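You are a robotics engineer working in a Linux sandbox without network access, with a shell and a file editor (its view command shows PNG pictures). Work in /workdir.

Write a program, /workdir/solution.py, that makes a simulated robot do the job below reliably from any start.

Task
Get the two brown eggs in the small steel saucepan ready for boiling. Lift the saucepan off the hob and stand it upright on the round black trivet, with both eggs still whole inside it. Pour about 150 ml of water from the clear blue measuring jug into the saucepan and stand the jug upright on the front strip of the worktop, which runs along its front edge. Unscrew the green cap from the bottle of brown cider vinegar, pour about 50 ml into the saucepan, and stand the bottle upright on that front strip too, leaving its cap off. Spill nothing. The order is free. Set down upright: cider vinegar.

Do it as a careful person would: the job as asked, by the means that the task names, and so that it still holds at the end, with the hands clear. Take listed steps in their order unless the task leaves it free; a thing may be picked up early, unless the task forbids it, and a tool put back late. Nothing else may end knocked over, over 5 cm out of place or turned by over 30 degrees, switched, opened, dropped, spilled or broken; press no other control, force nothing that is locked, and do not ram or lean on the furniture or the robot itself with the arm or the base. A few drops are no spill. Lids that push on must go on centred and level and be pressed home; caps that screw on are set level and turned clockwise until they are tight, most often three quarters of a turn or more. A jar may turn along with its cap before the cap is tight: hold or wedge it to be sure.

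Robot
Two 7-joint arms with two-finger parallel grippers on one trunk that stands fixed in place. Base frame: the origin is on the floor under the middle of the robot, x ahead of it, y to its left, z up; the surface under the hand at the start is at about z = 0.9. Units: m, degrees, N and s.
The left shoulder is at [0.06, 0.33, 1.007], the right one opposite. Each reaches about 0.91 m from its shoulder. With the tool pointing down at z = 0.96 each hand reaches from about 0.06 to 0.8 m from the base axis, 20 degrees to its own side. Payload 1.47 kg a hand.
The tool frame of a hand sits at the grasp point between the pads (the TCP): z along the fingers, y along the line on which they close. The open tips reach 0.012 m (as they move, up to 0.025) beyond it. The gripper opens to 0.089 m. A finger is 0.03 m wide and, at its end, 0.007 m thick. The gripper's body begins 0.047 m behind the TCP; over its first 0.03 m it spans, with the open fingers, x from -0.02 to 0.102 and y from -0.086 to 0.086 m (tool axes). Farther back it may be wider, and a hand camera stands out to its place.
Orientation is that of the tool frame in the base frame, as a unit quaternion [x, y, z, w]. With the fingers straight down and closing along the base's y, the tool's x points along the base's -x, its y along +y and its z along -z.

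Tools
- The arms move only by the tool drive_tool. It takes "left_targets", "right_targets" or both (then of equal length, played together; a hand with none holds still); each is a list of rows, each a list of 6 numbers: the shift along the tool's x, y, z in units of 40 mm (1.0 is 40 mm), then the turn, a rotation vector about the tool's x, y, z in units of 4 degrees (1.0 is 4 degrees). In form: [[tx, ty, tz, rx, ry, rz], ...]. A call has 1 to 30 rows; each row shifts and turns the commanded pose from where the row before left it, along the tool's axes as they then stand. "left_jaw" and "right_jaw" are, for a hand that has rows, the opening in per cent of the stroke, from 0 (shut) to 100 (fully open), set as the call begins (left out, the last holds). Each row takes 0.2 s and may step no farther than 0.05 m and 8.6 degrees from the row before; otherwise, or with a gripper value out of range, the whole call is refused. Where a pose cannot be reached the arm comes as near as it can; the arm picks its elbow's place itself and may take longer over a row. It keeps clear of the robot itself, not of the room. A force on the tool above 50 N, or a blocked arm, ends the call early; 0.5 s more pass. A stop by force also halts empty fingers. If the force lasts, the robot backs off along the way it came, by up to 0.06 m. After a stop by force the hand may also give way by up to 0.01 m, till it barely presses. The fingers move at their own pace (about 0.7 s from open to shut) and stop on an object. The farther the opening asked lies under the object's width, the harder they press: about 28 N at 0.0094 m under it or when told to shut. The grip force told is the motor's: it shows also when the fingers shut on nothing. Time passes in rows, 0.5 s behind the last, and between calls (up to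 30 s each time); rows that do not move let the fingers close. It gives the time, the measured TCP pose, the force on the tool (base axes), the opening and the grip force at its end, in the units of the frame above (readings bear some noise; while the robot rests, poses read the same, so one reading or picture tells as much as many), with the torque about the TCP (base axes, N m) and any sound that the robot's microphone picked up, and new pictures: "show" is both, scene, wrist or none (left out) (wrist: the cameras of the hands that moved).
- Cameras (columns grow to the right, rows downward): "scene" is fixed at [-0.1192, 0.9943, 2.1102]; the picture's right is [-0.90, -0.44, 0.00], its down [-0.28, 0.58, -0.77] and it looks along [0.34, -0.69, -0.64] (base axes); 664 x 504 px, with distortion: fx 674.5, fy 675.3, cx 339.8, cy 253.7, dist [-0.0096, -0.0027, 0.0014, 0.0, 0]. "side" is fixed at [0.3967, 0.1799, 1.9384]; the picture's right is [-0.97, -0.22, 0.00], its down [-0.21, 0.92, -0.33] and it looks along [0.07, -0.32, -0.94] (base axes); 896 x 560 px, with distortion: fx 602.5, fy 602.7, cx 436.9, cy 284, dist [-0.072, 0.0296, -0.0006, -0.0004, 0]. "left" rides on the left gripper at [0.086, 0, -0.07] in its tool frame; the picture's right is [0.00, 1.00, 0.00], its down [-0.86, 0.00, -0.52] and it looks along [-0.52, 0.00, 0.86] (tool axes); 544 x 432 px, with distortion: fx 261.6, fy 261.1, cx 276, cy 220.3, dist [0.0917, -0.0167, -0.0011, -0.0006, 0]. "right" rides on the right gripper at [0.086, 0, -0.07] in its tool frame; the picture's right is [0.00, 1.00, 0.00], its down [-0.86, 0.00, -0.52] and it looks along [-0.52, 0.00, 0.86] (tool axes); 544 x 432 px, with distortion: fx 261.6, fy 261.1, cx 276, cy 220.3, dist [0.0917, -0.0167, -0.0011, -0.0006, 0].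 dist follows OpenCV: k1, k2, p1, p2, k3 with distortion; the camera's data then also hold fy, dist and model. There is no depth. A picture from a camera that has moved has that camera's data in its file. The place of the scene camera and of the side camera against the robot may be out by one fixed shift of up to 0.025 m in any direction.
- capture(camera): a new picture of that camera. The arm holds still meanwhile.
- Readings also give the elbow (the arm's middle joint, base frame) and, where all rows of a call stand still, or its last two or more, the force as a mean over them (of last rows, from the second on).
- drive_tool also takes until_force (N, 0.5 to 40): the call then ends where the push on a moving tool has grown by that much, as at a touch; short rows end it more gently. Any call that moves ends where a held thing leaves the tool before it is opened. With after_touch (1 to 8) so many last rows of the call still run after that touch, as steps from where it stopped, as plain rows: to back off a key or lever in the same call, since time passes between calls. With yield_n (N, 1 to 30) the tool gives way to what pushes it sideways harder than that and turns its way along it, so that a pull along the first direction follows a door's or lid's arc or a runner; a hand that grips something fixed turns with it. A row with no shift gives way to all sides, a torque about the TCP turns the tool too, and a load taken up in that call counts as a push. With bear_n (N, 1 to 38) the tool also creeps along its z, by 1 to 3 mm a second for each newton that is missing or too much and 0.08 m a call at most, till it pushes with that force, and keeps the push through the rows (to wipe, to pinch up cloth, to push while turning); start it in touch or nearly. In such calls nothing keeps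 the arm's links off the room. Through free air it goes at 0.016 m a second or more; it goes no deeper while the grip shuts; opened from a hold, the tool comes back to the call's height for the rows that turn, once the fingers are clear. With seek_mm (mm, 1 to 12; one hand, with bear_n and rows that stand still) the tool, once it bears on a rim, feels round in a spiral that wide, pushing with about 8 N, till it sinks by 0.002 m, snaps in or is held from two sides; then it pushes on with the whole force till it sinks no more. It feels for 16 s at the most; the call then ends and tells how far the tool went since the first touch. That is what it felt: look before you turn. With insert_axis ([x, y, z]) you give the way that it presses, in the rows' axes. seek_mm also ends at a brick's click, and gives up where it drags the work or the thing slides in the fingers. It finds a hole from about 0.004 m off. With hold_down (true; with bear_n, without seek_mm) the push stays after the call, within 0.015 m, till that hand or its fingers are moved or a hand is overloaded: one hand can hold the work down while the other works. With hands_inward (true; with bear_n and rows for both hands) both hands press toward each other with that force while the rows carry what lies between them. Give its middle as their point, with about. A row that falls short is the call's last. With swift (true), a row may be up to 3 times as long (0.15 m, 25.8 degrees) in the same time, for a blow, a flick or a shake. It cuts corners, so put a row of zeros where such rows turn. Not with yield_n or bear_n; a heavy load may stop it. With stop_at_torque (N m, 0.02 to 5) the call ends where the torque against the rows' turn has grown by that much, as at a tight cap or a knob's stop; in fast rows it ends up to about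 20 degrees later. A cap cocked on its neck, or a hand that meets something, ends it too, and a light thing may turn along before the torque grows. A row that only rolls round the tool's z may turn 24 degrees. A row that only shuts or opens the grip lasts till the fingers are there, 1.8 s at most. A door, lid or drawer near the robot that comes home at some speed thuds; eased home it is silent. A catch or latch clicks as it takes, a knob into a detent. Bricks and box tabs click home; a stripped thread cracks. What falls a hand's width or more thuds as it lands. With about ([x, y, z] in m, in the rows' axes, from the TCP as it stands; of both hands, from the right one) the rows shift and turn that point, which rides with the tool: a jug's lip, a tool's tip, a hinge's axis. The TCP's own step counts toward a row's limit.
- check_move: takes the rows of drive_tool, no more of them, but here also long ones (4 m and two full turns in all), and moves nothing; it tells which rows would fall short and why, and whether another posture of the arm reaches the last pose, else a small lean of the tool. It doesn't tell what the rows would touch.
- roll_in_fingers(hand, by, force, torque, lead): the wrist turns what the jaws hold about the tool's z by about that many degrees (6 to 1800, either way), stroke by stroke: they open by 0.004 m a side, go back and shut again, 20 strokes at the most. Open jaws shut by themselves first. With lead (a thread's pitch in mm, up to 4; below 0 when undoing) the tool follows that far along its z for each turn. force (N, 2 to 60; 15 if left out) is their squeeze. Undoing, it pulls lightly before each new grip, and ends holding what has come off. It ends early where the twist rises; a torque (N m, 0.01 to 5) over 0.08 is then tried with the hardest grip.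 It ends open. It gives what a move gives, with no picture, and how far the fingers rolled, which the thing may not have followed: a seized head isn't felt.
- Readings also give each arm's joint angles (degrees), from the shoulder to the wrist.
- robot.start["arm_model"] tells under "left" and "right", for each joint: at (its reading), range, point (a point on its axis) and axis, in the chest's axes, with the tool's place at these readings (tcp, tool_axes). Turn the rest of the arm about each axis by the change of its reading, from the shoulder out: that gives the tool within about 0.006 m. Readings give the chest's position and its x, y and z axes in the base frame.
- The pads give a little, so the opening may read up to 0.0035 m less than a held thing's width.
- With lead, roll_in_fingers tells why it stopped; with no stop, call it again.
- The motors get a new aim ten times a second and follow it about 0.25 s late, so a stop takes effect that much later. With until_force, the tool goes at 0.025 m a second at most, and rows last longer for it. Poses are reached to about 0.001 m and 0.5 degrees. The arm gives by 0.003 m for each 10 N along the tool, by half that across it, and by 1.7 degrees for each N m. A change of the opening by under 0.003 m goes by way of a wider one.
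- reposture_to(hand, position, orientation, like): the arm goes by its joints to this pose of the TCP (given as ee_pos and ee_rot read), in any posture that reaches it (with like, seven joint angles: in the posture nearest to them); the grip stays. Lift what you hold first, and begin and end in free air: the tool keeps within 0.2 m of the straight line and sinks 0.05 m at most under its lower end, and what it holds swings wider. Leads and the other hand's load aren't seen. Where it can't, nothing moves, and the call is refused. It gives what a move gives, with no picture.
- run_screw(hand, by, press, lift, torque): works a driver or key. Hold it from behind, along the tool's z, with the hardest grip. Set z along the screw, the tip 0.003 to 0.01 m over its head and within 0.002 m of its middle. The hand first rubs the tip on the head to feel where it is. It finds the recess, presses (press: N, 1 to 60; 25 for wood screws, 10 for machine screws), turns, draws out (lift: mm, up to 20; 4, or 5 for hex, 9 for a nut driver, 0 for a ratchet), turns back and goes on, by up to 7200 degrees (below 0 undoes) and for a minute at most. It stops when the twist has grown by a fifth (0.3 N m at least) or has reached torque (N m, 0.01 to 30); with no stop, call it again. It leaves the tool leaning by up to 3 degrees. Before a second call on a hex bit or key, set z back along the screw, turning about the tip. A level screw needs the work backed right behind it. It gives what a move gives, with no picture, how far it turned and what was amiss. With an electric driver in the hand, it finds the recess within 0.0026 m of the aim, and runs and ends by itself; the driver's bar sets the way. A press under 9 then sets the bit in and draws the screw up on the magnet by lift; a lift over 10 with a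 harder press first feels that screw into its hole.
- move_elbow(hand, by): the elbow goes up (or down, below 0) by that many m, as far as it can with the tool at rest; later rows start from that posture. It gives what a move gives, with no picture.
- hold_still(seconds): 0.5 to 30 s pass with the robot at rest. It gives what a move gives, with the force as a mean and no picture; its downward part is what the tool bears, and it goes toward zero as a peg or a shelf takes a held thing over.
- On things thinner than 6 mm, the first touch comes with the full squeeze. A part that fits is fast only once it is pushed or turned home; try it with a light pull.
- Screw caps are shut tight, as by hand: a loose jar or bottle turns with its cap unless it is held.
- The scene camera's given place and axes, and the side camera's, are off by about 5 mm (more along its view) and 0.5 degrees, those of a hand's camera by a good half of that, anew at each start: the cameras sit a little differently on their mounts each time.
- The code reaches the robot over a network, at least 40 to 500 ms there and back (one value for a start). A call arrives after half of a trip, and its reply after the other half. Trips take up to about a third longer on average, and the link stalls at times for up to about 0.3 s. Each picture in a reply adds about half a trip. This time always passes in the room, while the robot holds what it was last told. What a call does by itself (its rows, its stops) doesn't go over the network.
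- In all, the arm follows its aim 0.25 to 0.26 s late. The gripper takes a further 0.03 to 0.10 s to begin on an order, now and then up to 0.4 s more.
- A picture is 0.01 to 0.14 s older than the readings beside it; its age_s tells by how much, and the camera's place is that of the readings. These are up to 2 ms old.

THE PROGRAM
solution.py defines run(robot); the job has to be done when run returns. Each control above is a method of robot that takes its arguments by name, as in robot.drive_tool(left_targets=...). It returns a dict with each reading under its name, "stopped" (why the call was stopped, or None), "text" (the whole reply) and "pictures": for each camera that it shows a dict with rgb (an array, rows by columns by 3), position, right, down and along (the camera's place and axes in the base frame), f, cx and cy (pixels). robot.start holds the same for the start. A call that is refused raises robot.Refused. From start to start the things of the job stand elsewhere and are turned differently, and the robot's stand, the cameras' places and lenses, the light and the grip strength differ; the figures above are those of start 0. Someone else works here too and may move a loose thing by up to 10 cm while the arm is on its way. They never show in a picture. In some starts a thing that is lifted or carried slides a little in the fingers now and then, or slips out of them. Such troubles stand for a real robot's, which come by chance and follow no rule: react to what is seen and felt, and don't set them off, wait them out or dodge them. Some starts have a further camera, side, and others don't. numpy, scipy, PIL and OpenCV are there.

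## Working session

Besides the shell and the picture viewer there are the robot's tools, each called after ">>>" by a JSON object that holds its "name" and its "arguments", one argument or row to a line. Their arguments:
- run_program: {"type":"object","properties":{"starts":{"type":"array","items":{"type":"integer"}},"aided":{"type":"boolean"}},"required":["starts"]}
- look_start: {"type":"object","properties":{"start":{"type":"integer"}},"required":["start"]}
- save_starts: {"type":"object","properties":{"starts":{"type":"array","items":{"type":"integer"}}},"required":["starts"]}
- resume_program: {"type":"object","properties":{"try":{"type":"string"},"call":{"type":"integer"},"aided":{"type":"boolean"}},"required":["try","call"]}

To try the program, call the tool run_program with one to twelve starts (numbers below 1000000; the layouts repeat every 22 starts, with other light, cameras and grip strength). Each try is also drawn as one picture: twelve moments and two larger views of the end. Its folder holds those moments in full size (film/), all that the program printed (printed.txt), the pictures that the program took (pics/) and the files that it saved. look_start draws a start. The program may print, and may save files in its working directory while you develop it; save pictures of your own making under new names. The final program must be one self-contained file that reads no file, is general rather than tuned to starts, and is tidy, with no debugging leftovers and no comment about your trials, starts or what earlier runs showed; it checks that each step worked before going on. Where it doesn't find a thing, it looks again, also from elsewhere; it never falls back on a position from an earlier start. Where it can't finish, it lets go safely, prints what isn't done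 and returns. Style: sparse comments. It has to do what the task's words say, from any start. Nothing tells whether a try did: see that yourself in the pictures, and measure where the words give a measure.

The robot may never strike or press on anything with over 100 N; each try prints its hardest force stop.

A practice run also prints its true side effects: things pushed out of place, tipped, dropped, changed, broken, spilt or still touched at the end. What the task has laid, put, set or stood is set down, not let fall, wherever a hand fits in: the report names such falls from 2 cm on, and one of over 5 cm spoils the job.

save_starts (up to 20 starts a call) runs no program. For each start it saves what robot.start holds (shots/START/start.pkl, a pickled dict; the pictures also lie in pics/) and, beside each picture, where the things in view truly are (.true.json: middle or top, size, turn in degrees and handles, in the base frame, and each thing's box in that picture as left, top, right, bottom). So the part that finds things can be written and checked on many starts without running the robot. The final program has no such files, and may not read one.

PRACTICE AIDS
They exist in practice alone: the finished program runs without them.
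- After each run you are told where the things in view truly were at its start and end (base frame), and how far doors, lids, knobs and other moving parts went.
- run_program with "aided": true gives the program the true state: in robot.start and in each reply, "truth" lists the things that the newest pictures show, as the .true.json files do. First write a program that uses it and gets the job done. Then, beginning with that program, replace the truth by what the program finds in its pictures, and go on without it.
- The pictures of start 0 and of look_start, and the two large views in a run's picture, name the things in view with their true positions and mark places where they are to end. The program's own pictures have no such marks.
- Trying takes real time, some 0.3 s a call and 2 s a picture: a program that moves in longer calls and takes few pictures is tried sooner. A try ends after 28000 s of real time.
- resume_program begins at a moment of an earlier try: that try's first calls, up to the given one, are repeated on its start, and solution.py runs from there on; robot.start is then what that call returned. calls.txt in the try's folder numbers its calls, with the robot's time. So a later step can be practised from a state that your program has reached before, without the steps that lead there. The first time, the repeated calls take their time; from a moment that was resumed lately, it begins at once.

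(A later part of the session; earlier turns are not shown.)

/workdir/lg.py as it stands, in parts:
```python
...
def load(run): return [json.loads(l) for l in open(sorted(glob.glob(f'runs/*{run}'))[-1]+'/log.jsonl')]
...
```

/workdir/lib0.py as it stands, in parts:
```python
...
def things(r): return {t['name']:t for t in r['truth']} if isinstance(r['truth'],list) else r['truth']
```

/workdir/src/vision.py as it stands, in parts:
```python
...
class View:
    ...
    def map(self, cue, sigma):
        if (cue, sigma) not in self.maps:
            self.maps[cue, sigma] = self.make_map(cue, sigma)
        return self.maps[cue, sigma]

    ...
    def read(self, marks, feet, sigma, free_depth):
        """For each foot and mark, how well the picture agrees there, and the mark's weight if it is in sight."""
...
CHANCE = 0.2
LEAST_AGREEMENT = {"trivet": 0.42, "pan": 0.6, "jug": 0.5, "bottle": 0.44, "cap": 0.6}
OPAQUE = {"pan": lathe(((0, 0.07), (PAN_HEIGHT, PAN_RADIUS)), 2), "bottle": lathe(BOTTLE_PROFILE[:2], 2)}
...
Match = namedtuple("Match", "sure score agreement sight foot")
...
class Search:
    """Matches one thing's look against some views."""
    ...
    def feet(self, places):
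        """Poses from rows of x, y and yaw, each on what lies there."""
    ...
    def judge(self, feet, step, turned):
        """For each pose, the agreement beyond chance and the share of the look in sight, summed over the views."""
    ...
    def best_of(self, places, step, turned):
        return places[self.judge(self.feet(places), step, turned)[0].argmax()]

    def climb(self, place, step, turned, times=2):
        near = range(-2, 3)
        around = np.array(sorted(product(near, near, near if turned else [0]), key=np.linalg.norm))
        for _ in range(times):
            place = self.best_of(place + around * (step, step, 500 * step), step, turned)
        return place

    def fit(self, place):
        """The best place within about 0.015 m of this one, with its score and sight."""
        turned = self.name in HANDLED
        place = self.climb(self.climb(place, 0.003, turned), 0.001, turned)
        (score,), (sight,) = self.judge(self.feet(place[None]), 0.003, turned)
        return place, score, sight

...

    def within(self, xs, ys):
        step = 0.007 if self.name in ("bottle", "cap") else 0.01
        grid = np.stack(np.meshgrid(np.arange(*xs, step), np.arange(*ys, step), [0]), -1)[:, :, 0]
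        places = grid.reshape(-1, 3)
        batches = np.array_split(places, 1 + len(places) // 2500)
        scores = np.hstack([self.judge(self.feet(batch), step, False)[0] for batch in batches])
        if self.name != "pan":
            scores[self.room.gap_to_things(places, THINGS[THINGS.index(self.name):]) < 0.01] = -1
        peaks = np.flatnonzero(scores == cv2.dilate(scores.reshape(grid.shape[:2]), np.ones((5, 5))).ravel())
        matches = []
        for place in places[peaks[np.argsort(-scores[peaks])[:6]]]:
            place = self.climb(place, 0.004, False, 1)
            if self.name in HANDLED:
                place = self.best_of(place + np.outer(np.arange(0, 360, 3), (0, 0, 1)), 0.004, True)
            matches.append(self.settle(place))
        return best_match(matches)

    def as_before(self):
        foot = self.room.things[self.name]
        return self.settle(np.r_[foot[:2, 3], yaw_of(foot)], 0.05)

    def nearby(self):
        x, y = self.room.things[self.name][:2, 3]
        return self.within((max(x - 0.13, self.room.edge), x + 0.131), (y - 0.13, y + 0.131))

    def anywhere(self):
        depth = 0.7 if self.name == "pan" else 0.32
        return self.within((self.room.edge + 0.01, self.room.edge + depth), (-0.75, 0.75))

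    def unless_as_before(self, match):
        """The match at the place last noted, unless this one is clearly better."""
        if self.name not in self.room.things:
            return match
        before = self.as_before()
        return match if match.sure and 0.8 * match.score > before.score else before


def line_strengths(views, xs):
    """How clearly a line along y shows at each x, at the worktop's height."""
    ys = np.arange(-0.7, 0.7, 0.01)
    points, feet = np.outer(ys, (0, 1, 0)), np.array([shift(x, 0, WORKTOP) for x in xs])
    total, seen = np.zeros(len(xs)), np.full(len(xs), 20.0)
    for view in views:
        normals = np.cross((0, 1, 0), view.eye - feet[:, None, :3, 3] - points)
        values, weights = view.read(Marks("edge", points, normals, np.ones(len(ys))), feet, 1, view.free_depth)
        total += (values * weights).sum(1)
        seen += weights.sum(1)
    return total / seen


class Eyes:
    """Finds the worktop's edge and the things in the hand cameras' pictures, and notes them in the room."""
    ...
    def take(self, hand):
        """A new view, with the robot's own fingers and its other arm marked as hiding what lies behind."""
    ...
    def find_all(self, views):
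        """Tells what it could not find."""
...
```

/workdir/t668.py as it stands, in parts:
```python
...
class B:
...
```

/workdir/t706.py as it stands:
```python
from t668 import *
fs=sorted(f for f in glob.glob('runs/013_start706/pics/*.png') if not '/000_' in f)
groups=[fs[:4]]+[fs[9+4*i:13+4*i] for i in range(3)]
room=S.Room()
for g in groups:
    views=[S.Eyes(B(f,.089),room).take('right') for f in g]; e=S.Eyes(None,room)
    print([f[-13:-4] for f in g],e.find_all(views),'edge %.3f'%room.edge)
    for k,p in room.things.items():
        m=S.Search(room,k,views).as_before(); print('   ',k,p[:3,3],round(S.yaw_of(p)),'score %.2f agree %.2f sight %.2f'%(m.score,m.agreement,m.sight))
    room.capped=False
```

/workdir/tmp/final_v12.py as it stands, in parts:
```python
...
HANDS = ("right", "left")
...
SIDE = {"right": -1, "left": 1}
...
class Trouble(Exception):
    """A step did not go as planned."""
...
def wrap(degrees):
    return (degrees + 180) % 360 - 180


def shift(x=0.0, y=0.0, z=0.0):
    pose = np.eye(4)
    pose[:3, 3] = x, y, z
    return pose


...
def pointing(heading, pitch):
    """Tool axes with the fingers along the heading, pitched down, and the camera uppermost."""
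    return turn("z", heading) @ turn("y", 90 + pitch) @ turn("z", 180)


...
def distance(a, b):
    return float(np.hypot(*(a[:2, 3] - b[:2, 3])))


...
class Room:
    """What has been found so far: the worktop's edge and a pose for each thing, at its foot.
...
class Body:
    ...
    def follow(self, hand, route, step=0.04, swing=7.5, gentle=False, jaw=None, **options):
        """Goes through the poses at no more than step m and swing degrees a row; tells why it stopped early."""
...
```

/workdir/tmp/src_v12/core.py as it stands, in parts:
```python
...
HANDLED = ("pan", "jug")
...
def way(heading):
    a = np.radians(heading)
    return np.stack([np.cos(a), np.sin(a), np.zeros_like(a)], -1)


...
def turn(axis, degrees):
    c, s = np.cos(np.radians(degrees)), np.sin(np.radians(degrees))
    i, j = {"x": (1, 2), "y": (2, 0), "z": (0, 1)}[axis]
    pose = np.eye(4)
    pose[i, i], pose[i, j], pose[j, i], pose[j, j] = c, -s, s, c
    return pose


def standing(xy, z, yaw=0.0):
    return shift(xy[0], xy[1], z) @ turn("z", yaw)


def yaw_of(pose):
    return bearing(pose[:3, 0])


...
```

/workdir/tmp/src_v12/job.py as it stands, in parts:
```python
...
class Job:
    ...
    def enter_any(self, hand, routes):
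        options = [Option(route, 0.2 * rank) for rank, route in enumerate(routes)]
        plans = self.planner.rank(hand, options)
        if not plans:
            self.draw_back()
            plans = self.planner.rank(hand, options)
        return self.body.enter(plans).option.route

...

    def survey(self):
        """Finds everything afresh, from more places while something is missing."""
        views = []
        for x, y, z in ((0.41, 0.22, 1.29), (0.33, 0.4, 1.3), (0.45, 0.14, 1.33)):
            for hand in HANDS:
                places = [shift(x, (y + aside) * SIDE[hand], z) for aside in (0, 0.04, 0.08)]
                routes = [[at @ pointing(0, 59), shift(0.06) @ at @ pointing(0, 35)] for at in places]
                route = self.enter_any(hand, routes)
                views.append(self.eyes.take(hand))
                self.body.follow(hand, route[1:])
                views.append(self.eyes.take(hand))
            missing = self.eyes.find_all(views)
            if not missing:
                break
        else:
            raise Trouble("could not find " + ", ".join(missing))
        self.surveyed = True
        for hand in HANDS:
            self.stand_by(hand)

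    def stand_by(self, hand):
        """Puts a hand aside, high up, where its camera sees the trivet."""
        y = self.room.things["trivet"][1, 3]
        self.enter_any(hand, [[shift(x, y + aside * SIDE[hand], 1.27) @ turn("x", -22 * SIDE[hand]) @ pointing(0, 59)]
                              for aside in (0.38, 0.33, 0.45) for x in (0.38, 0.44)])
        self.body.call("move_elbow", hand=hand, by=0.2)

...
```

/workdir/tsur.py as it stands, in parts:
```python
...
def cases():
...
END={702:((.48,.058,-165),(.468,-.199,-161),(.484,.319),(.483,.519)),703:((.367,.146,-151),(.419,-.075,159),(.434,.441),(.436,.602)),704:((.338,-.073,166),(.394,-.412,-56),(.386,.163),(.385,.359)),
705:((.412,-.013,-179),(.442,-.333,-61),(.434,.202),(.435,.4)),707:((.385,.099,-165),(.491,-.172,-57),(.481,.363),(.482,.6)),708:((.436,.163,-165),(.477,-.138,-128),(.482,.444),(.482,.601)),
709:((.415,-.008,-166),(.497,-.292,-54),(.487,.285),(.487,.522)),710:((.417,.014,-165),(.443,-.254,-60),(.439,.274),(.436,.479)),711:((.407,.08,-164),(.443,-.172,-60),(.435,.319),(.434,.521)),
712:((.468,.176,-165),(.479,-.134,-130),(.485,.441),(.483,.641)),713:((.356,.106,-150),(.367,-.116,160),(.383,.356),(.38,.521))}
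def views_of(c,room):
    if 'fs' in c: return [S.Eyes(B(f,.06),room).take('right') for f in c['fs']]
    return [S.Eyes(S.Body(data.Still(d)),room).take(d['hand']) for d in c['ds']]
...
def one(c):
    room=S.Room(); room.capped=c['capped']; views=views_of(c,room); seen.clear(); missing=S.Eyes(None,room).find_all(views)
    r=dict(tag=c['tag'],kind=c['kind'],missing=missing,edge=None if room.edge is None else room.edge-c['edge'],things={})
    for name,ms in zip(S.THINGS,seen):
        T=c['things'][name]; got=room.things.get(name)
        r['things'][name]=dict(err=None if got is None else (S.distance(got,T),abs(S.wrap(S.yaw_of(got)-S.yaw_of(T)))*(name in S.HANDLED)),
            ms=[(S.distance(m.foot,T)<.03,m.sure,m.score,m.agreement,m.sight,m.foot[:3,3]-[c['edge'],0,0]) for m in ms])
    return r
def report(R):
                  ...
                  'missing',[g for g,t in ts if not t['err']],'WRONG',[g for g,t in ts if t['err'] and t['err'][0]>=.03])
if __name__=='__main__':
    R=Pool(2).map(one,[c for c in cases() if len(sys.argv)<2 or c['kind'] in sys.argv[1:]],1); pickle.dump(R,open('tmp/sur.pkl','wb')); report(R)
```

```bash
cd /workdir; export OMP_NUM_THREADS=1 OPENBLAS_NUM_THREADS=1
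python - <<'EOF'
p='/workdir/src/vision.py'; s=open(p).read()
old=s[s.index('    def fit(self, place):'):s.index('    def within(self, xs, ys):')]
new='''    def view_by_view(self):
        """No two cameras quite agree, so the fine fits are made for each view by itself."""
        return [Search(self.room, self.name, [view], self.look) for view in self.views]

    def with_handle(self, place):
        """The place, turned so that the handle fits."""
        spins = np.outer(np.arange(0, 360, 2), (0, 0, 1))
        scores = sum(single.judge(self.feet(single.climb(place, 0.003, False) + spins), 0.004, True)[0]
                     for single in self.view_by_view())
        return place + spins[scores.argmax()]

    def fit(self, place):
        turned = self.name in HANDLED
        place = self.climb(self.climb(place, 0.003, turned), 0.001, turned)
        (score,), (sight,) = self.judge(self.feet(place[None]), 0.003, turned)
        return place, score, sight

    def settle(self, place, trust=0.0):
        """The match within about 0.015 m of this place."""
        places, scores, sights = zip(*(single.fit(place) for single in self.view_by_view()))
        foot = self.feet(np.average(places, 0, np.maximum(scores, 1e-3) ** 2)[None])[0]
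        score, sight = sum(scores), sum(sights)
        agreement = CHANCE + score / sight
        return Match(sight > 0.35 and agreement + trust > LEAST_AGREEMENT[self.name], score, agreement, sight, foot)

'''
s=s.replace(old,new)
old='''            if self.name in HANDLED:
                place = self.best_of(place + np.outer(np.arange(0, 360, 3), (0, 0, 1)), 0.004, True)
            matches.append(self.settle(place))
'''
new='''            matches.append(self.settle(self.with_handle(place) if self.name in HANDLED else place))
'''
assert old in s; s=s.replace(old,new); open(p,'w').write(s)
EOF
cat > tsur2.py <<'EOF'
"""joint against per-view fits for every candidate"""
from tsur import *
import tsur
rec=[]; st=S.Search.settle
def settle(self,place,trust=0.):
    m=st(self,place,trust); p,sc,si=self.fit(place); rec.append((self.name,m.foot[:3,3].copy(),S.yaw_of(m.foot),m.score,m.agreement,m.sight,sc,.2+sc/si,si)); return m
S.Search.settle=settle
def two(c):
    rec.clear(); r=one(c); r['rec']=[(*x,np.hypot(*(x[1]-c['things'][x[0]][:3,3])[:2])<.03) for x in rec]; r['e']=c['edge']; return r
if __name__=='__main__':
    R=Pool(2).map(two,cases(),1); pickle.dump(R,open('tmp/sur.pkl','wb')); report(R)
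EOF
time timeout 578 python tsur2.py
```

```text
end 11 edge 11 max err 3
  trivet  err mm med 4 max 10 yaw 0 | true min score 0.82 agree 0.52 sight 2.23 | false max score 0.49 agree 0.37 | ratio 0.44 missing [] WRONG []
  pan     err mm med 4 max 6 yaw 3 | true min score 1.39 agree 0.89 sight 1.75 | false max score 0.78 agree 0.71 | ratio 0.45 missing [] WRONG []
  jug     err mm med 2 max 4 yaw 1 | true min score 0.50 agree 0.83 sight 0.77 | false max score 0.29 agree 0.47 | ratio 0.34 missing [] WRONG []
  bottle  err mm med 2 max 9 yaw 0 | true min score 0.16 agree 0.40 sight 0.78 | false max score 0.42 agree 0.47 | ratio 1.85 missing ['713/end'] WRONG []
  cap     err mm med 5 max 7 yaw 0 | true min score 0.05 agree 0.28 sight 0.53 | false max score 0.27 agree 0.56 | ratio 0.39 missing ['703/end', '707/end', '708/end', '712/end'] WRONG []
place0 36 edge 36 max err 9
  trivet  err mm med 4 max 7 yaw 0 | true min score 0.79 agree 0.61 sight 1.57 | false max score 0.13 agree 0.35 | ratio 0.15 missing [] WRONG []
  pan     err mm med 3 max 8 yaw 3 | true min score 1.44 agree 0.86 sight 1.98 | false max score 1.02 agree 0.67 | ratio 0.68 missing [] WRONG []
  jug     err mm med 2 max 7 yaw 2 | true min score 0.49 agree 0.76 sight 0.68 | false max score 0.41 agree 0.49 | ratio 0.67 missing [] WRONG []
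  bottle  err mm med 2 max 9 yaw 0 | true min score 0.58 agree 0.69 sight 0.85 | false max score 0.38 agree 0.43 | ratio 0.60 missing [] WRONG []
place1 24 edge 24 max err 5
  trivet  err mm med 5 max 9 yaw 0 | true min score 0.49 agree 0.56 sight 1.04 | false max score 0.19 agree 0.29 | ratio 0.26 missing [] WRONG []
  pan     err mm med 5 max 14 yaw 3 | true min score 0.83 agree 0.76 sight 1.18 | false max score 0.83 agree 0.70 | ratio 0.96 missing [] WRONG []
  jug     err mm med 3 max 9 yaw 2 | true min score 0.77 agree 0.72 sight 1.30 | false max score 0.42 agree 0.43 | ratio 0.41 missing [] WRONG []
  bottle  err mm med 4 max 8 yaw 0 | true min score 0.36 agree 0.68 sight 0.59 | false max score 0.32 agree 0.50 | ratio 0.83 missing [] WRONG []
place2 24 edge 24 max err 11
  trivet  err mm med 5 max 9 yaw 0 | true min score 0.68 agree 0.65 sight 1.32 | false max score 0.21 agree 0.51 | ratio 0.12 missing [] WRONG []
  pan     err mm med 3 max 7 yaw 1 | true min score 1.83 agree 0.92 sight 2.50 | false max score 1.30 agree 0.67 | ratio 0.50 missing [] WRONG []
  jug     err mm med 3 max 8 yaw 2 | true min score 0.34 agree 0.82 sight 0.46 | false max score 0.37 agree 0.51 | ratio 0.38 missing [] WRONG []
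  bottle  err mm med 2 max 10 yaw 0 | true min score 0.63 agree 0.74 sight 1.02 | false max score 0.36 agree 0.66 | ratio 0.57 missing [] WRONG []
real	6m30.094s
user	12m34.015s
sys	0m7.042s
```

```bash
cd /workdir
python - <<'EOF'
import pickle,numpy as np
np.set_printoptions(precision=2,suppress=True,linewidth=200)
R=pickle.load(open('tmp/sur.pkl','rb'))
for name in('trivet','pan','jug','bottle'):
  for end in(False,True):
    X=[x for r in R if (r['kind']=='end')==end for x in r['rec'] if x[0]==name]; T=[]
    for r in R:
        if (r['kind']=='end')==end:
            t=[x for x in r['rec'] if x[0]==name and x[-1]]
            if t: T.append(max(t,key=lambda x:x[3]))
    F=[x for x in X if not x[-1] and x[5]>.35]
    print(name,'end' if end else 'start','| per view: true',np.sort([x[4] for x in T])[:3],'false',np.sort([x[4] for x in F])[-3:],'| joint: true',np.sort([x[7] for x in T])[:3],'false',np.sort([x[7] for x in F])[-3:])
print('open bottle')
for r in R:
    if r['kind']=='end':
        X=[x for x in r['rec'] if x[0]=='bottle']; t=max([x for x in X if x[-1]],key=lambda x:x[3],default=None); f=max([x for x in X if not x[-1] and x[5]>.35],key=lambda x:x[4])
        print(r['tag'],'true',t and (t[1][:2],np.array(t[3:9])),'false',f[1][:2],np.array(f[3:9]))
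print('capped bottle, sure false')
for r in R:
    if r['kind']!='end':
        X=[x for x in r['rec'] if x[0]=='bottle']; t=max([x for x in X if x[-1]],key=lambda x:x[3]); 
        for f in X:
            if not f[-1] and f[5]>.35 and f[4]>.47: print(r['tag'],'true',t[1][:2],np.array(t[3:6]),'false',f[1][:2],np.array(f[3:9]))
EOF
```

```text
trivet start | per view: true [0.56 0.57 0.61] false [0.33 0.35 0.51] | joint: true [0.52 0.53 0.54] false [0.32 0.35 0.5 ]
trivet end | per view: true [0.52 0.52 0.54] false [0.32 0.34 0.37] | joint: true [0.46 0.48 0.49] false [0.26 0.31 0.32]
pan start | per view: true [0.76 0.81 0.81] false [0.67 0.69 0.7 ] | joint: true [0.55 0.58 0.63] false [0.67 0.67 0.7 ]
pan end | per view: true [0.89 0.92 0.93] false [0.62 0.63 0.71] | joint: true [0.82 0.84 0.84] false [0.6  0.6  0.71]
jug start | per view: true [0.72 0.74 0.74] false [0.49 0.5  0.51] | joint: true [0.68 0.68 0.68] false [0.48 0.49 0.5 ]
jug end | per view: true [0.83 0.84 0.85] false [0.38 0.44 0.47] | joint: true [0.75 0.77 0.8 ] false [0.33 0.43 0.44]
bottle start | per view: true [0.68 0.69 0.73] false [0.61 0.63 0.66] | joint: true [0.62 0.67 0.67] false [0.6  0.61 0.62]
bottle end | per view: true [0.4  0.55 0.56] false [0.43 0.44 0.47] | joint: true [0.39 0.49 0.54] false [0.42 0.43 0.44]
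open bottle
702/end true (array([0.49, 0.32]), array([0.56, 0.59, 1.44, 0.51, 0.58, 1.32])) false [ 0.69 -0.25] [0.39 0.41 1.88 0.3  0.35 1.94]
703/end true (array([0.43, 0.44]), array([0.49, 0.69, 1.  , 0.49, 0.69, 1.  ])) false [ 0.31 -0.06] [0.08 0.34 0.54 0.06 0.31 0.53]
704/end true (array([0.39, 0.16]), array([0.78, 0.67, 1.67, 0.69, 0.6 , 1.71])) false [ 0.48 -0.5 ] [0.17 0.37 0.97 0.11 0.32 0.93]
705/end true (array([0.44, 0.2 ]), array([0.92, 0.73, 1.75, 0.86, 0.7 , 1.73])) false [0.62 0.64] [0.07 0.33 0.57 0.07 0.32 0.6 ]
707/end true (array([0.48, 0.36]), array([0.37, 0.55, 1.06, 0.33, 0.49, 1.17])) false [ 0.69 -0.25] [0.35 0.38 1.94 0.26 0.33 1.95]
708/end true (array([0.49, 0.45]), array([0.65, 0.6 , 1.6 , 0.59, 0.57, 1.6 ])) false [0.51 0.63] [0.11 0.43 0.47 0.1  0.42 0.47]
709/end true (array([0.49, 0.29]), array([0.78, 0.65, 1.72, 0.71, 0.6 , 1.77])) false [ 0.68 -0.25] [0.36 0.38 1.94 0.27 0.34 1.96]
710/end true (array([0.43, 0.28]), array([1.  , 0.72, 1.93, 0.77, 0.59, 1.97])) false [0.62 0.67] [0.11 0.47 0.4  0.09 0.43 0.4 ]
711/end true (array([0.43, 0.32]), array([0.58, 0.6 , 1.44, 0.54, 0.58, 1.43])) false [ 0.44 -0.25] [0.34 0.36 2.13 0.15 0.29 1.59]
712/end true (array([0.49, 0.44]), array([0.55, 0.56, 1.52, 0.53, 0.54, 1.54])) false [ 0.68 -0.25] [0.42 0.42 1.94 0.39 0.4  1.95]
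713/end true (array([0.38, 0.36]), array([0.16, 0.4 , 0.78, 0.15, 0.39, 0.78])) false [ 0.31 -0.07] [0.09 0.44 0.39 0.09 0.44 0.39]
capped bottle, sure false
880/2 true [0.4  0.12] [1.26 0.78 2.16] false [0.57 0.55] [0.2  0.47 0.74 0.2  0.47 0.74]
880/2 true [0.4  0.12] [1.26 0.78 2.16] false [ 0.56 -0.57] [0.13 0.54 0.4  0.12 0.5  0.4 ]
881/2 true [0.46 0.18] [1.56 0.8  2.59] false [0.62 0.6 ] [0.17 0.61 0.42 0.16 0.6  0.4 ]
884/2 true [0.56 0.42] [1.04 0.81 1.7 ] false [0.6 0.6] [0.17 0.66 0.37 0.16 0.61 0.38]
885/1 true [0.55 0.29] [1.16 0.78 2.  ] false [0.38 0.02] [0.19 0.48 0.66 0.14 0.42 0.64]
888/2 true [0.5  0.41] [0.73 0.8  1.23] false [0.5 0.5] [0.19 0.49 0.66 0.17 0.45 0.67]
890/2 true [0.46 0.16] [1.78 0.83 2.83] false [0.62 0.6 ] [0.16 0.63 0.37 0.16 0.62 0.37]
892/1 true [0.45 0.06] [0.6  0.68 1.25] false [0.39 0.06] [0.25 0.5  0.84 0.2  0.45 0.81]
892/2 true [0.45 0.07] [1.75 0.79 2.96] false [0.56 0.58] [0.16 0.56 0.43 0.15 0.55 0.43]
894/2 true [0.36 0.06] [0.72 0.85 1.11] false [0.52 0.49] [0.21 0.48 0.74 0.18 0.45 0.73]
895/2 true [0.44 0.12] [1.75 0.82 2.8 ] false [ 0.56 -0.58] [0.12 0.51 0.38 0.09 0.44 0.4 ]
899/1 true [0.4  0.04] [0.49 0.74 0.91] false [ 0.5  -0.02] [0.31 0.47 1.13 0.27 0.42 1.21]
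899/2 true [0.4  0.05] [0.92 0.74 1.71] false [0.52 0.49] [0.24 0.52 0.75 0.21 0.47 0.75]
902/2 true [0.4  0.12] [1.34 0.82 2.17] false [0.57 0.54] [0.21 0.48 0.76 0.2  0.46 0.76]
902/2 true [0.4  0.12] [1.34 0.82 2.17] false [ 0.57 -0.59] [0.12 0.54 0.36 0.11 0.5  0.37]
```

```bash
cd /workdir; export OMP_NUM_THREADS=1 OPENBLAS_NUM_THREADS=1
python - <<'EOF'
p='/workdir/src/vision.py'; s=open(p).read()
s=s.replace('"pan": 0.6, "jug"','"pan": 0.72, "jug"')
old=s[s.index('    def unless_as_before(self, match):'):s.index('\n\ndef line_strengths')]
new='''    def unless_as_before(self, match):
        """The match at the place last noted, unless this one is better: the farther off, the more so."""
        if self.name not in self.room.things:
            return match
        before = self.as_before()
        credit = np.interp(distance(match.foot, before.foot), (0.005, 0.01, 0.13, 0.2), (1, 0.8, 0.8, 0.55))
        return match if match.sure and credit * match.score > before.score else before
'''
s=s.replace(old,new); open(p,'w').write(s)
p='/workdir/src/job.py'; s=open(p).read()
old=s[s.index('    def survey(self):'):s.index('    def stand_by(self, hand):')]
new='''    def survey(self):
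        """Finds everything afresh, from more places while something is missing or after trouble."""
        views = []
        for count, (x, y, z) in enumerate(((0.41, 0.22, 1.29), (0.33, 0.4, 1.3), (0.45, 0.14, 1.33))):
            for hand in HANDS:
                places = [shift(x, (y + aside) * SIDE[hand], z) for aside in (0, 0.04, 0.08)]
                routes = [[at @ pointing(0, 59), shift(0.06) @ at @ pointing(0, 35)] for at in places]
                route = self.enter_any(hand, routes)
                views.append(self.eyes.take(hand))
                self.body.follow(hand, route[1:])
                views.append(self.eyes.take(hand))
            if count >= min(self.planner.whim, 2) and not (missing := self.eyes.find_all(views)):
                break
        else:
            raise Trouble("could not find " + ", ".join(missing))
        self.surveyed = True
        for hand in HANDS:
            self.stand_by(hand)

'''
s=s.replace(old,new); open(p,'w').write(s)
EOF
cat > tone.py <<'EOF'
"""single-view finds of pan and jug on run 013's pictures: v12 against the sources"""
from tsur import *
import types
O=types.ModuleType('O'); exec(open('tmp/final_v12.py').read(),O.__dict__)
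C={c['tag']:c for c in cases()}
def job(n):
    fs=sorted((f for f in glob.glob(f'runs/013_start{n}/pics/*.png') if '/000_' not in f),key=lambda f:int(f.split('/')[-1].split('_')[0]))[4:-4]; out=[]
    a,b=C[f'{n}/0'],C[f'{n}/end']
    for f in fs:
        body=B(f,.045); room=S.Room(); room.edge=a['edge']; v=S.Eyes(body,room).take('right')
        for name in('pan','jug'):
            best=None
            for c in(a,b):
                room.things={'trivet':a['things']['trivet'],name:c['things'][name]}; m=S.Search(room,name,[v]).as_before()
                if m.sight>.35 and m.agreement>.5 and(best is None or m.agreement>best[0].agreement): best=m,c
            if best and (name=='pan' or S.distance(body.T,best[0].foot)<.2):
                T=best[1]['things'][name]; room.things[name]=T; r=[]
                for M in(O,S):
                    m=M.Search(room,name,[v]).nearby(); r.append((m.sure,round(S.distance(m.foot,T)*1000),round(S.wrap(S.yaw_of(m.foot)-S.yaw_of(T))),round(m.agreement,2),round(m.sight,2)))
                out.append((n,f.split('/')[-1][:-4],name,round(S.distance(body.T,T),2),round(best[0].agreement,2),r))
    return out
if __name__=='__main__':
    R=sum(Pool(2).map(job,list(END),1),[]); pickle.dump(R,open('tmp/one.pkl','wb'))
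    good=lambda r:bool(r[0] and r[1]<20 and abs(r[2])<6)
    for name in('pan','jug'):
        X=[x for x in R if x[2]==name]; print(name,len(X),'good old',sum(good(x[5][0]) for x in X),'new',sum(good(x[5][1]) for x in X))
        for x in X:
            if good(x[5][0])!=good(x[5][1]): print('  ',x[:2],*map(float,x[3:5]),[tuple(map(float,r)) for r in x[5]])
EOF
time timeout 575 python tone.py
```

```text
pan 125 good old 107 new 102
   (703, '171_left') 0.25 0.8 [(1.0, 6.0, -23.0, 0.89, 0.54), (1.0, 9.0, -1.0, 0.77, 0.66)]
   (703, '300_left') 0.34 0.62 [(1.0, 8.0, 2.0, 0.62, 1.0), (0.0, 8.0, 2.0, 0.62, 1.0)]
   (705, '163_left') 0.29 0.68 [(1.0, 5.0, 3.0, 0.68, 0.99), (0.0, 5.0, 3.0, 0.68, 0.99)]
   (705, '245_left') 0.31 0.7 [(1.0, 2.0, 0.0, 0.7, 1.0), (0.0, 2.0, 0.0, 0.7, 1.0)]
   (707, '152_left') 0.33 0.69 [(1.0, 5.0, 2.0, 0.69, 0.88), (0.0, 5.0, 2.0, 0.69, 0.88)]
   (707, '246_left') 0.33 0.67 [(1.0, 4.0, 2.0, 0.67, 1.0), (0.0, 4.0, 2.0, 0.67, 1.0)]
   (710, '158_left') 0.31 0.72 [(1.0, 0.0, 1.0, 0.72, 1.0), (0.0, 0.0, 1.0, 0.72, 1.0)]
jug 68 good old 63 new 64
   (712, '161_left') 0.12 0.72 [(1.0, 7.0, -147.0, 0.66, 0.4), (1.0, 2.0, -2.0, 0.73, 0.65)]
real	1m16.028s
user	2m19.756s
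sys	0m1.462s
```

```bash
cd /workdir; export OMP_NUM_THREADS=1 OPENBLAS_NUM_THREADS=1
cat > tpri.py <<'EOF'
"""surveys from several places, with right, displaced and wrong priors"""
from tsur import *
import time
def go(a):
    cs,mode=a; c=cs[0]; room=S.Room(); room.capped=c['capped']; rng=np.random.default_rng(int(c['tag'][:3])); T={k:v for k,v in c['things'].items() if k!='cap' or not c['capped']}
    views=sum((views_of(x,room) for x in cs),[]); room.edge=c['edge']; room.things={k:S.shift(*rng.normal(0,.003,2))@v for k,v in T.items()}
    if mode=='moved':
        for k in('jug','bottle'): room.things[k]=S.shift(*(S.way(rng.uniform(0,360))*rng.uniform(.04,.1)))@room.things[k]
        room.things['pan']=room.things['pan']@S.turn('z',100)
    if mode=='bowl': room.things['pan']=S.standing((c['edge']+.572,T['pan'][1,3]+.686),.95,115)
    t=time.time(); missing=S.Eyes(None,room).find_all(views)
    bad={k:(round(S.distance(room.things[k],v)*1000),round(S.wrap(S.yaw_of(room.things[k])-S.yaw_of(v)))*(k in S.HANDLED)) for k,v in T.items()}
    return c['tag'],len(cs),mode,missing,{k:v for k,v in bad.items() if v[0]>14 or abs(v[1])>6},time.time()-t
if __name__=='__main__':
    for x in sorted((x for x in pickle.load(open('tmp/one.pkl','rb')) if x[2]=='pan'),key=lambda x:x[4]):
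        pitch=np.degrees(np.arcsin(-B(f'runs/013_start{x[0]}/pics/{x[1]}.png',0).T[2,2])); 
        if 40<pitch<65 and x[4]<.86: print('pan view',x[:2],float(x[3]),'pitch %.0f'%pitch,float(x[4]))
    C={c['tag']:c for c in cases()}; J=[]
    for n in END: J+=[([C[f'{n}/end']],m) for m in('same','moved')]
    for n in(882,884,885,892,894,897,899,904): J+=[([C[f'{n}/{k}'] for k in range(2+n%2)],'moved')]
    J+=[([C['706/0']],'bowl'),([C['904/0'],C['904/1']],'bowl'),([C['891/0']],'bowl')]
    R=Pool(2).map(go,J,1); print(len(R),'cases; cpu max %.0f'%max(r[-1] for r in R))
    for r in R:
        if r[3] or r[4]: print(r[:5])
EOF
time timeout 575 python tpri.py
```

```text
pan view (713, '090_right') 0.38 pitch 52 0.57
pan view (703, '109_right') 0.38 pitch 53 0.68
pan view (703, '117_right') 0.38 pitch 53 0.77
pan view (708, '057_left') 0.11 pitch 48 0.82
pan view (710, '058_left') 0.12 pitch 48 0.82
pan view (703, '185_right') 0.38 pitch 53 0.83
pan view (710, '074_left') 0.11 pitch 47 0.84
pan view (702, '056_left') 0.11 pitch 47 0.85
pan view (702, '058_left') 0.11 pitch 48 0.85
pan view (703, '058_left') 0.1 pitch 48 0.85
pan view (710, '055_left') 0.12 pitch 48 0.85
33 cases; cpu max 22
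('713/end', 1, 'moved', ['bottle'], {'bottle': (96, 0)})
real	2m44.559s
user	5m15.864s
sys	0m5.164s
```

```bash
cd /workdir; export OMP_NUM_THREADS=1 OPENBLAS_NUM_THREADS=1
python - <<'EOF'
p='/workdir/src/vision.py'; s=open(p).read()
s=s.replace('"pan": 0.72, "jug"','"pan": 0.6, "jug"')
s=s.replace('    def within(self, xs, ys):','    def within(self, xs, ys, trust=0.0):')
s=s.replace('self.settle(self.with_handle(place) if self.name in HANDLED else place))','self.settle(self.with_handle(place) if self.name in HANDLED else place, trust))')
old=s[s.index('    def anywhere(self):'):s.index('    def unless_as_before')]
new='''    def anywhere(self):
        """The saucepan is also sought farther back, and more strictly, since bowls look rather like it."""
        depth, trust = (0.7, -0.12) if self.name == "pan" else (0.32, 0.0)
        return self.within((self.room.edge + 0.01, self.room.edge + depth), (-0.75, 0.75), trust)

'''
s=s.replace(old,new); open(p,'w').write(s)
EOF
diff -u tmp/src_v12/vision.py src/vision.py | grep -v '^ ' ; python t706.py | cut -c1-100 | head -11; time timeout 400 python tpri.py | grep -v "pan view"; timeout 150 python tone.py
```

```text
--- tmp/src_v12/vision.py	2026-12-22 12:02:12.023540643 +0000
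+++ src/vision.py	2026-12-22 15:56:23.365498227 +0000
@@ -263,15 +263,32 @@
+    def view_by_view(self):
+        """No two cameras quite agree, so the fine fits are made for each view by itself."""
+        return [Search(self.room, self.name, [view], self.look) for view in self.views]
+
+    def with_handle(self, place):
+        """The place, turned so that the handle fits."""
+        spins = np.outer(np.arange(0, 360, 2), (0, 0, 1))
+        scores = sum(single.judge(self.feet(single.climb(place, 0.003, False) + spins), 0.004, True)[0]
+                     for single in self.view_by_view())
+        return place + spins[scores.argmax()]
+
+    def fit(self, place):
+        turned = self.name in HANDLED
+        place = self.climb(self.climb(place, 0.003, turned), 0.001, turned)
+        (score,), (sight,) = self.judge(self.feet(place[None]), 0.003, turned)
+        return place, score, sight
+
-        turned = self.name in HANDLED
-        feet = self.feet(self.climb(self.climb(place, 0.003, turned), 0.001, turned)[None])
-        (score,), (sight,) = self.judge(feet, 0.003, turned)
+        places, scores, sights = zip(*(single.fit(place) for single in self.view_by_view()))
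+        foot = self.feet(np.average(places, 0, np.maximum(scores, 1e-3) ** 2)[None])[0]
+        score, sight = sum(scores), sum(sights)
-        return Match(sight > 0.35 and agreement + trust > LEAST_AGREEMENT[self.name], score, agreement, sight, feet[0])
+        return Match(sight > 0.35 and agreement + trust > LEAST_AGREEMENT[self.name], score, agreement, sight, foot)
-    def within(self, xs, ys):
+    def within(self, xs, ys, trust=0.0):
@@ -283,9 +300,7 @@
-            if self.name in HANDLED:
-                place = self.best_of(place + np.outer(np.arange(0, 360, 3), (0, 0, 1)), 0.004, True)
-            matches.append(self.settle(place))
+            matches.append(self.settle(self.with_handle(place) if self.name in HANDLED else place, trust))
@@ -297,15 +312,17 @@
-        depth = 0.7 if self.name == "pan" else 0.32
-        return self.within((self.room.edge + 0.01, self.room.edge + depth), (-0.75, 0.75))
+        """The saucepan is also sought farther back, and more strictly, since bowls look rather like it."""
+        depth, trust = (0.7, -0.12) if self.name == "pan" else (0.32, 0.0)
+        return self.within((self.room.edge + 0.01, self.room.edge + depth), (-0.75, 0.75), trust)
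-        """The match at the place last noted, unless this one is clearly better."""
+        """The match at the place last noted, unless this one is better: the farther off, the more so."""
-        return match if match.sure and 0.8 * match.score > before.score else before
+        credit = np.interp(distance(match.foot, before.foot), (0.005, 0.01, 0.13, 0.2), (1, 0.8, 0.8, 0.55))
+        return match if match.sure and credit * match.score > before.score else before
['003_right', '005_right', '/008_left', '/010_left'] [] edge 0.352
    trivet [ 0.439 -0.084  0.9  ] 0 score 1.33 agree 0.73 sight 2.50
    pan [ 0.922 -0.094  0.95 ] -175 score 1.43 agree 0.86 sight 2.16
    jug [ 0.546 -0.316  0.9  ] 0 score 1.07 agree 0.78 sight 1.85
    bottle [0.498 0.116 0.9  ] 0 score 1.51 agree 0.86 sight 2.29
['057_right', '060_right', '/062_left', '/064_left'] [] edge 0.352
    trivet [ 0.44  -0.085  0.9  ] 0 score 1.35 agree 0.73 sight 2.56
    pan [ 0.922 -0.094  0.95 ] -175 score 1.40 agree 0.87 sight 2.10
    jug [ 0.546 -0.316  0.9  ] 0 score 1.08 agree 0.78 sight 1.85
    bottle [0.497 0.117 0.9  ] 0 score 1.09 agree 0.62 sight 2.61
    cap [0.486 0.319 0.9  ] 0 score 1.34 agree 0.87 sight 2.00
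33 cases; cpu max 20
('713/end', 1, 'moved', ['bottle'], {'bottle': (96, 0)})
pan 125 good old 107 new 108
   (703, '171_left') 0.25 0.8 [(1.0, 6.0, -23.0, 0.89, 0.54), (1.0, 9.0, -1.0, 0.77, 0.66)]
jug 68 good old 63 new 64
   (712, '161_left') 0.12 0.72 [(1.0, 7.0, -147.0, 0.66, 0.4), (1.0, 2.0, -2.0, 0.73, 0.65)]
real	2m45.110s
user	5m18.789s
sys	0m5.030s
```

View /workdir/runs/013_start709/film.png

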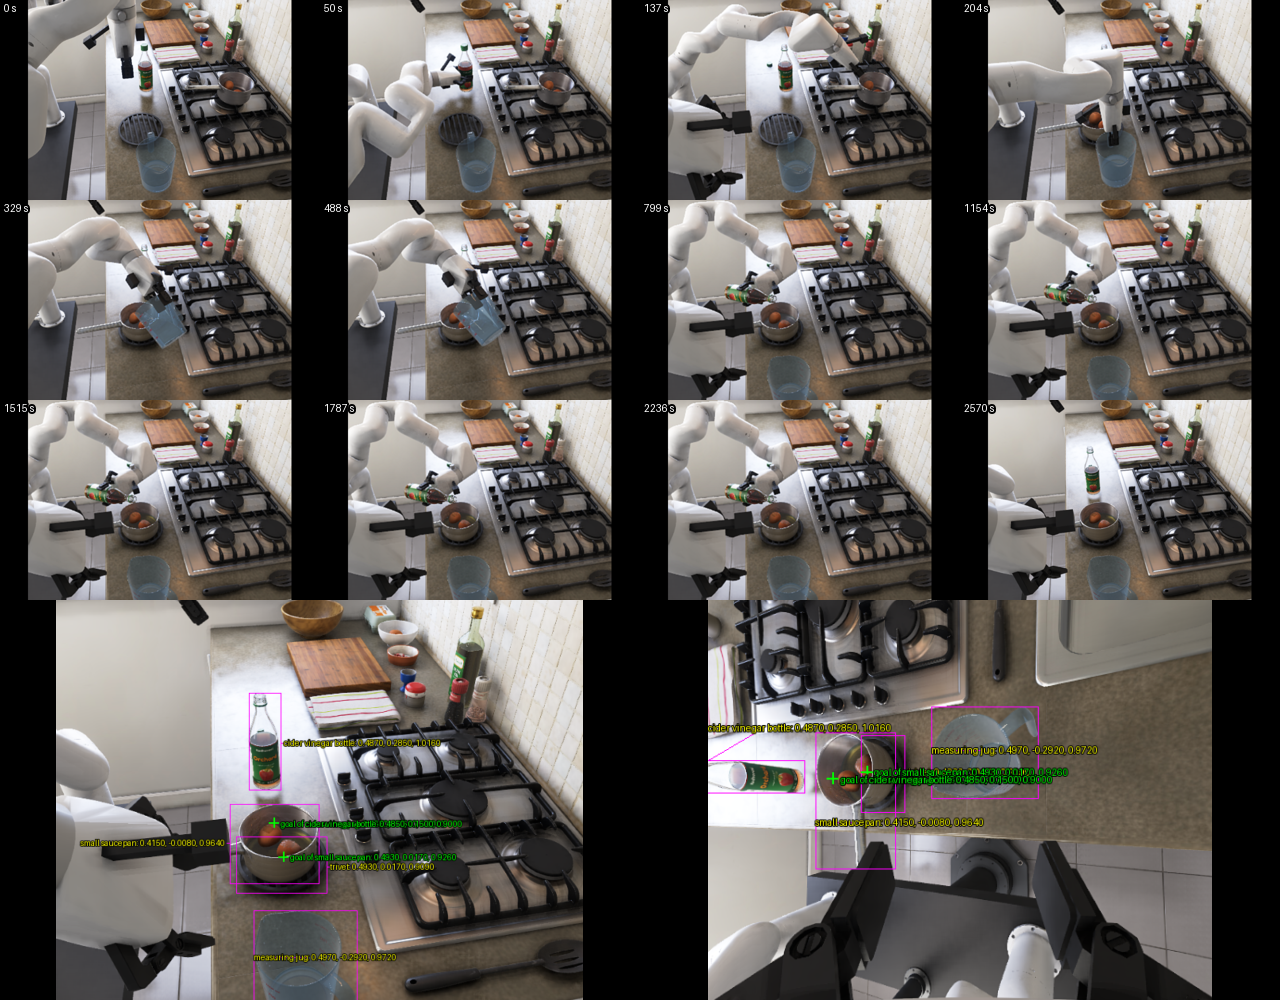

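```bash
cd /workdir && ls && cat build.sh && wc -l src/*.py && cat runs/013_start709/printed.txt | head -80
```

```text
S.py
bg.sh
build.sh
data.py
dist.py
exp.py
fake.py
flowfit.py
kin.py
lay.py
lg.py
lib0.py
mc.py
mc2.py
mc3.py
mkD.py
mont.py
par.sh
pics
pourlog.py
pourlog2.py
rp.py
rp2.py
runs
shots
slide.py
slides.py
solution.py
src
start0
t1.py
t2.py
t3.py
t4.py
t5.py
t6.py
t668.py
t7.py
t706.py
t706b.py
t8.py
tab.py
tdbg.py
tdbg2.py
tdbg3.py
tdbg4.py
tf.py
tfork.py
tmp
tone.py
tplan.py
tpri.py
tref.py
treg.py
tstart.py
tsur.py
tsur2.py
tsv.py
tv.py
tv1.py
tv2.py
tv3.py
tv4.py
v
vis.py
#!/bin/sh
cd /workdir
case $1 in
aided) cat src/core.py src/aided.py src/job.py src/dev.py > ${2:-solution.py};;
dev) cat src/core.py src/vision.py src/job.py src/dev.py > ${2:-solution.py};;
faults) cat src/core.py src/vision.py src/job.py src/faults.py src/dev.py > ${2:-solution.py};;
final) cat src/core.py src/vision.py src/job.py > ${2:-solution.py};;
esac
   45 src/aided.py
  472 src/core.py
   59 src/dev.py
   28 src/fast.py
   94 src/faults.py
  567 src/job.py
   15 src/probe.py
  408 src/vision.py
 1688 total
Poured 148 ml of water.
Poured 48 ml of vinegar.
The eggs are ready for boiling.
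```

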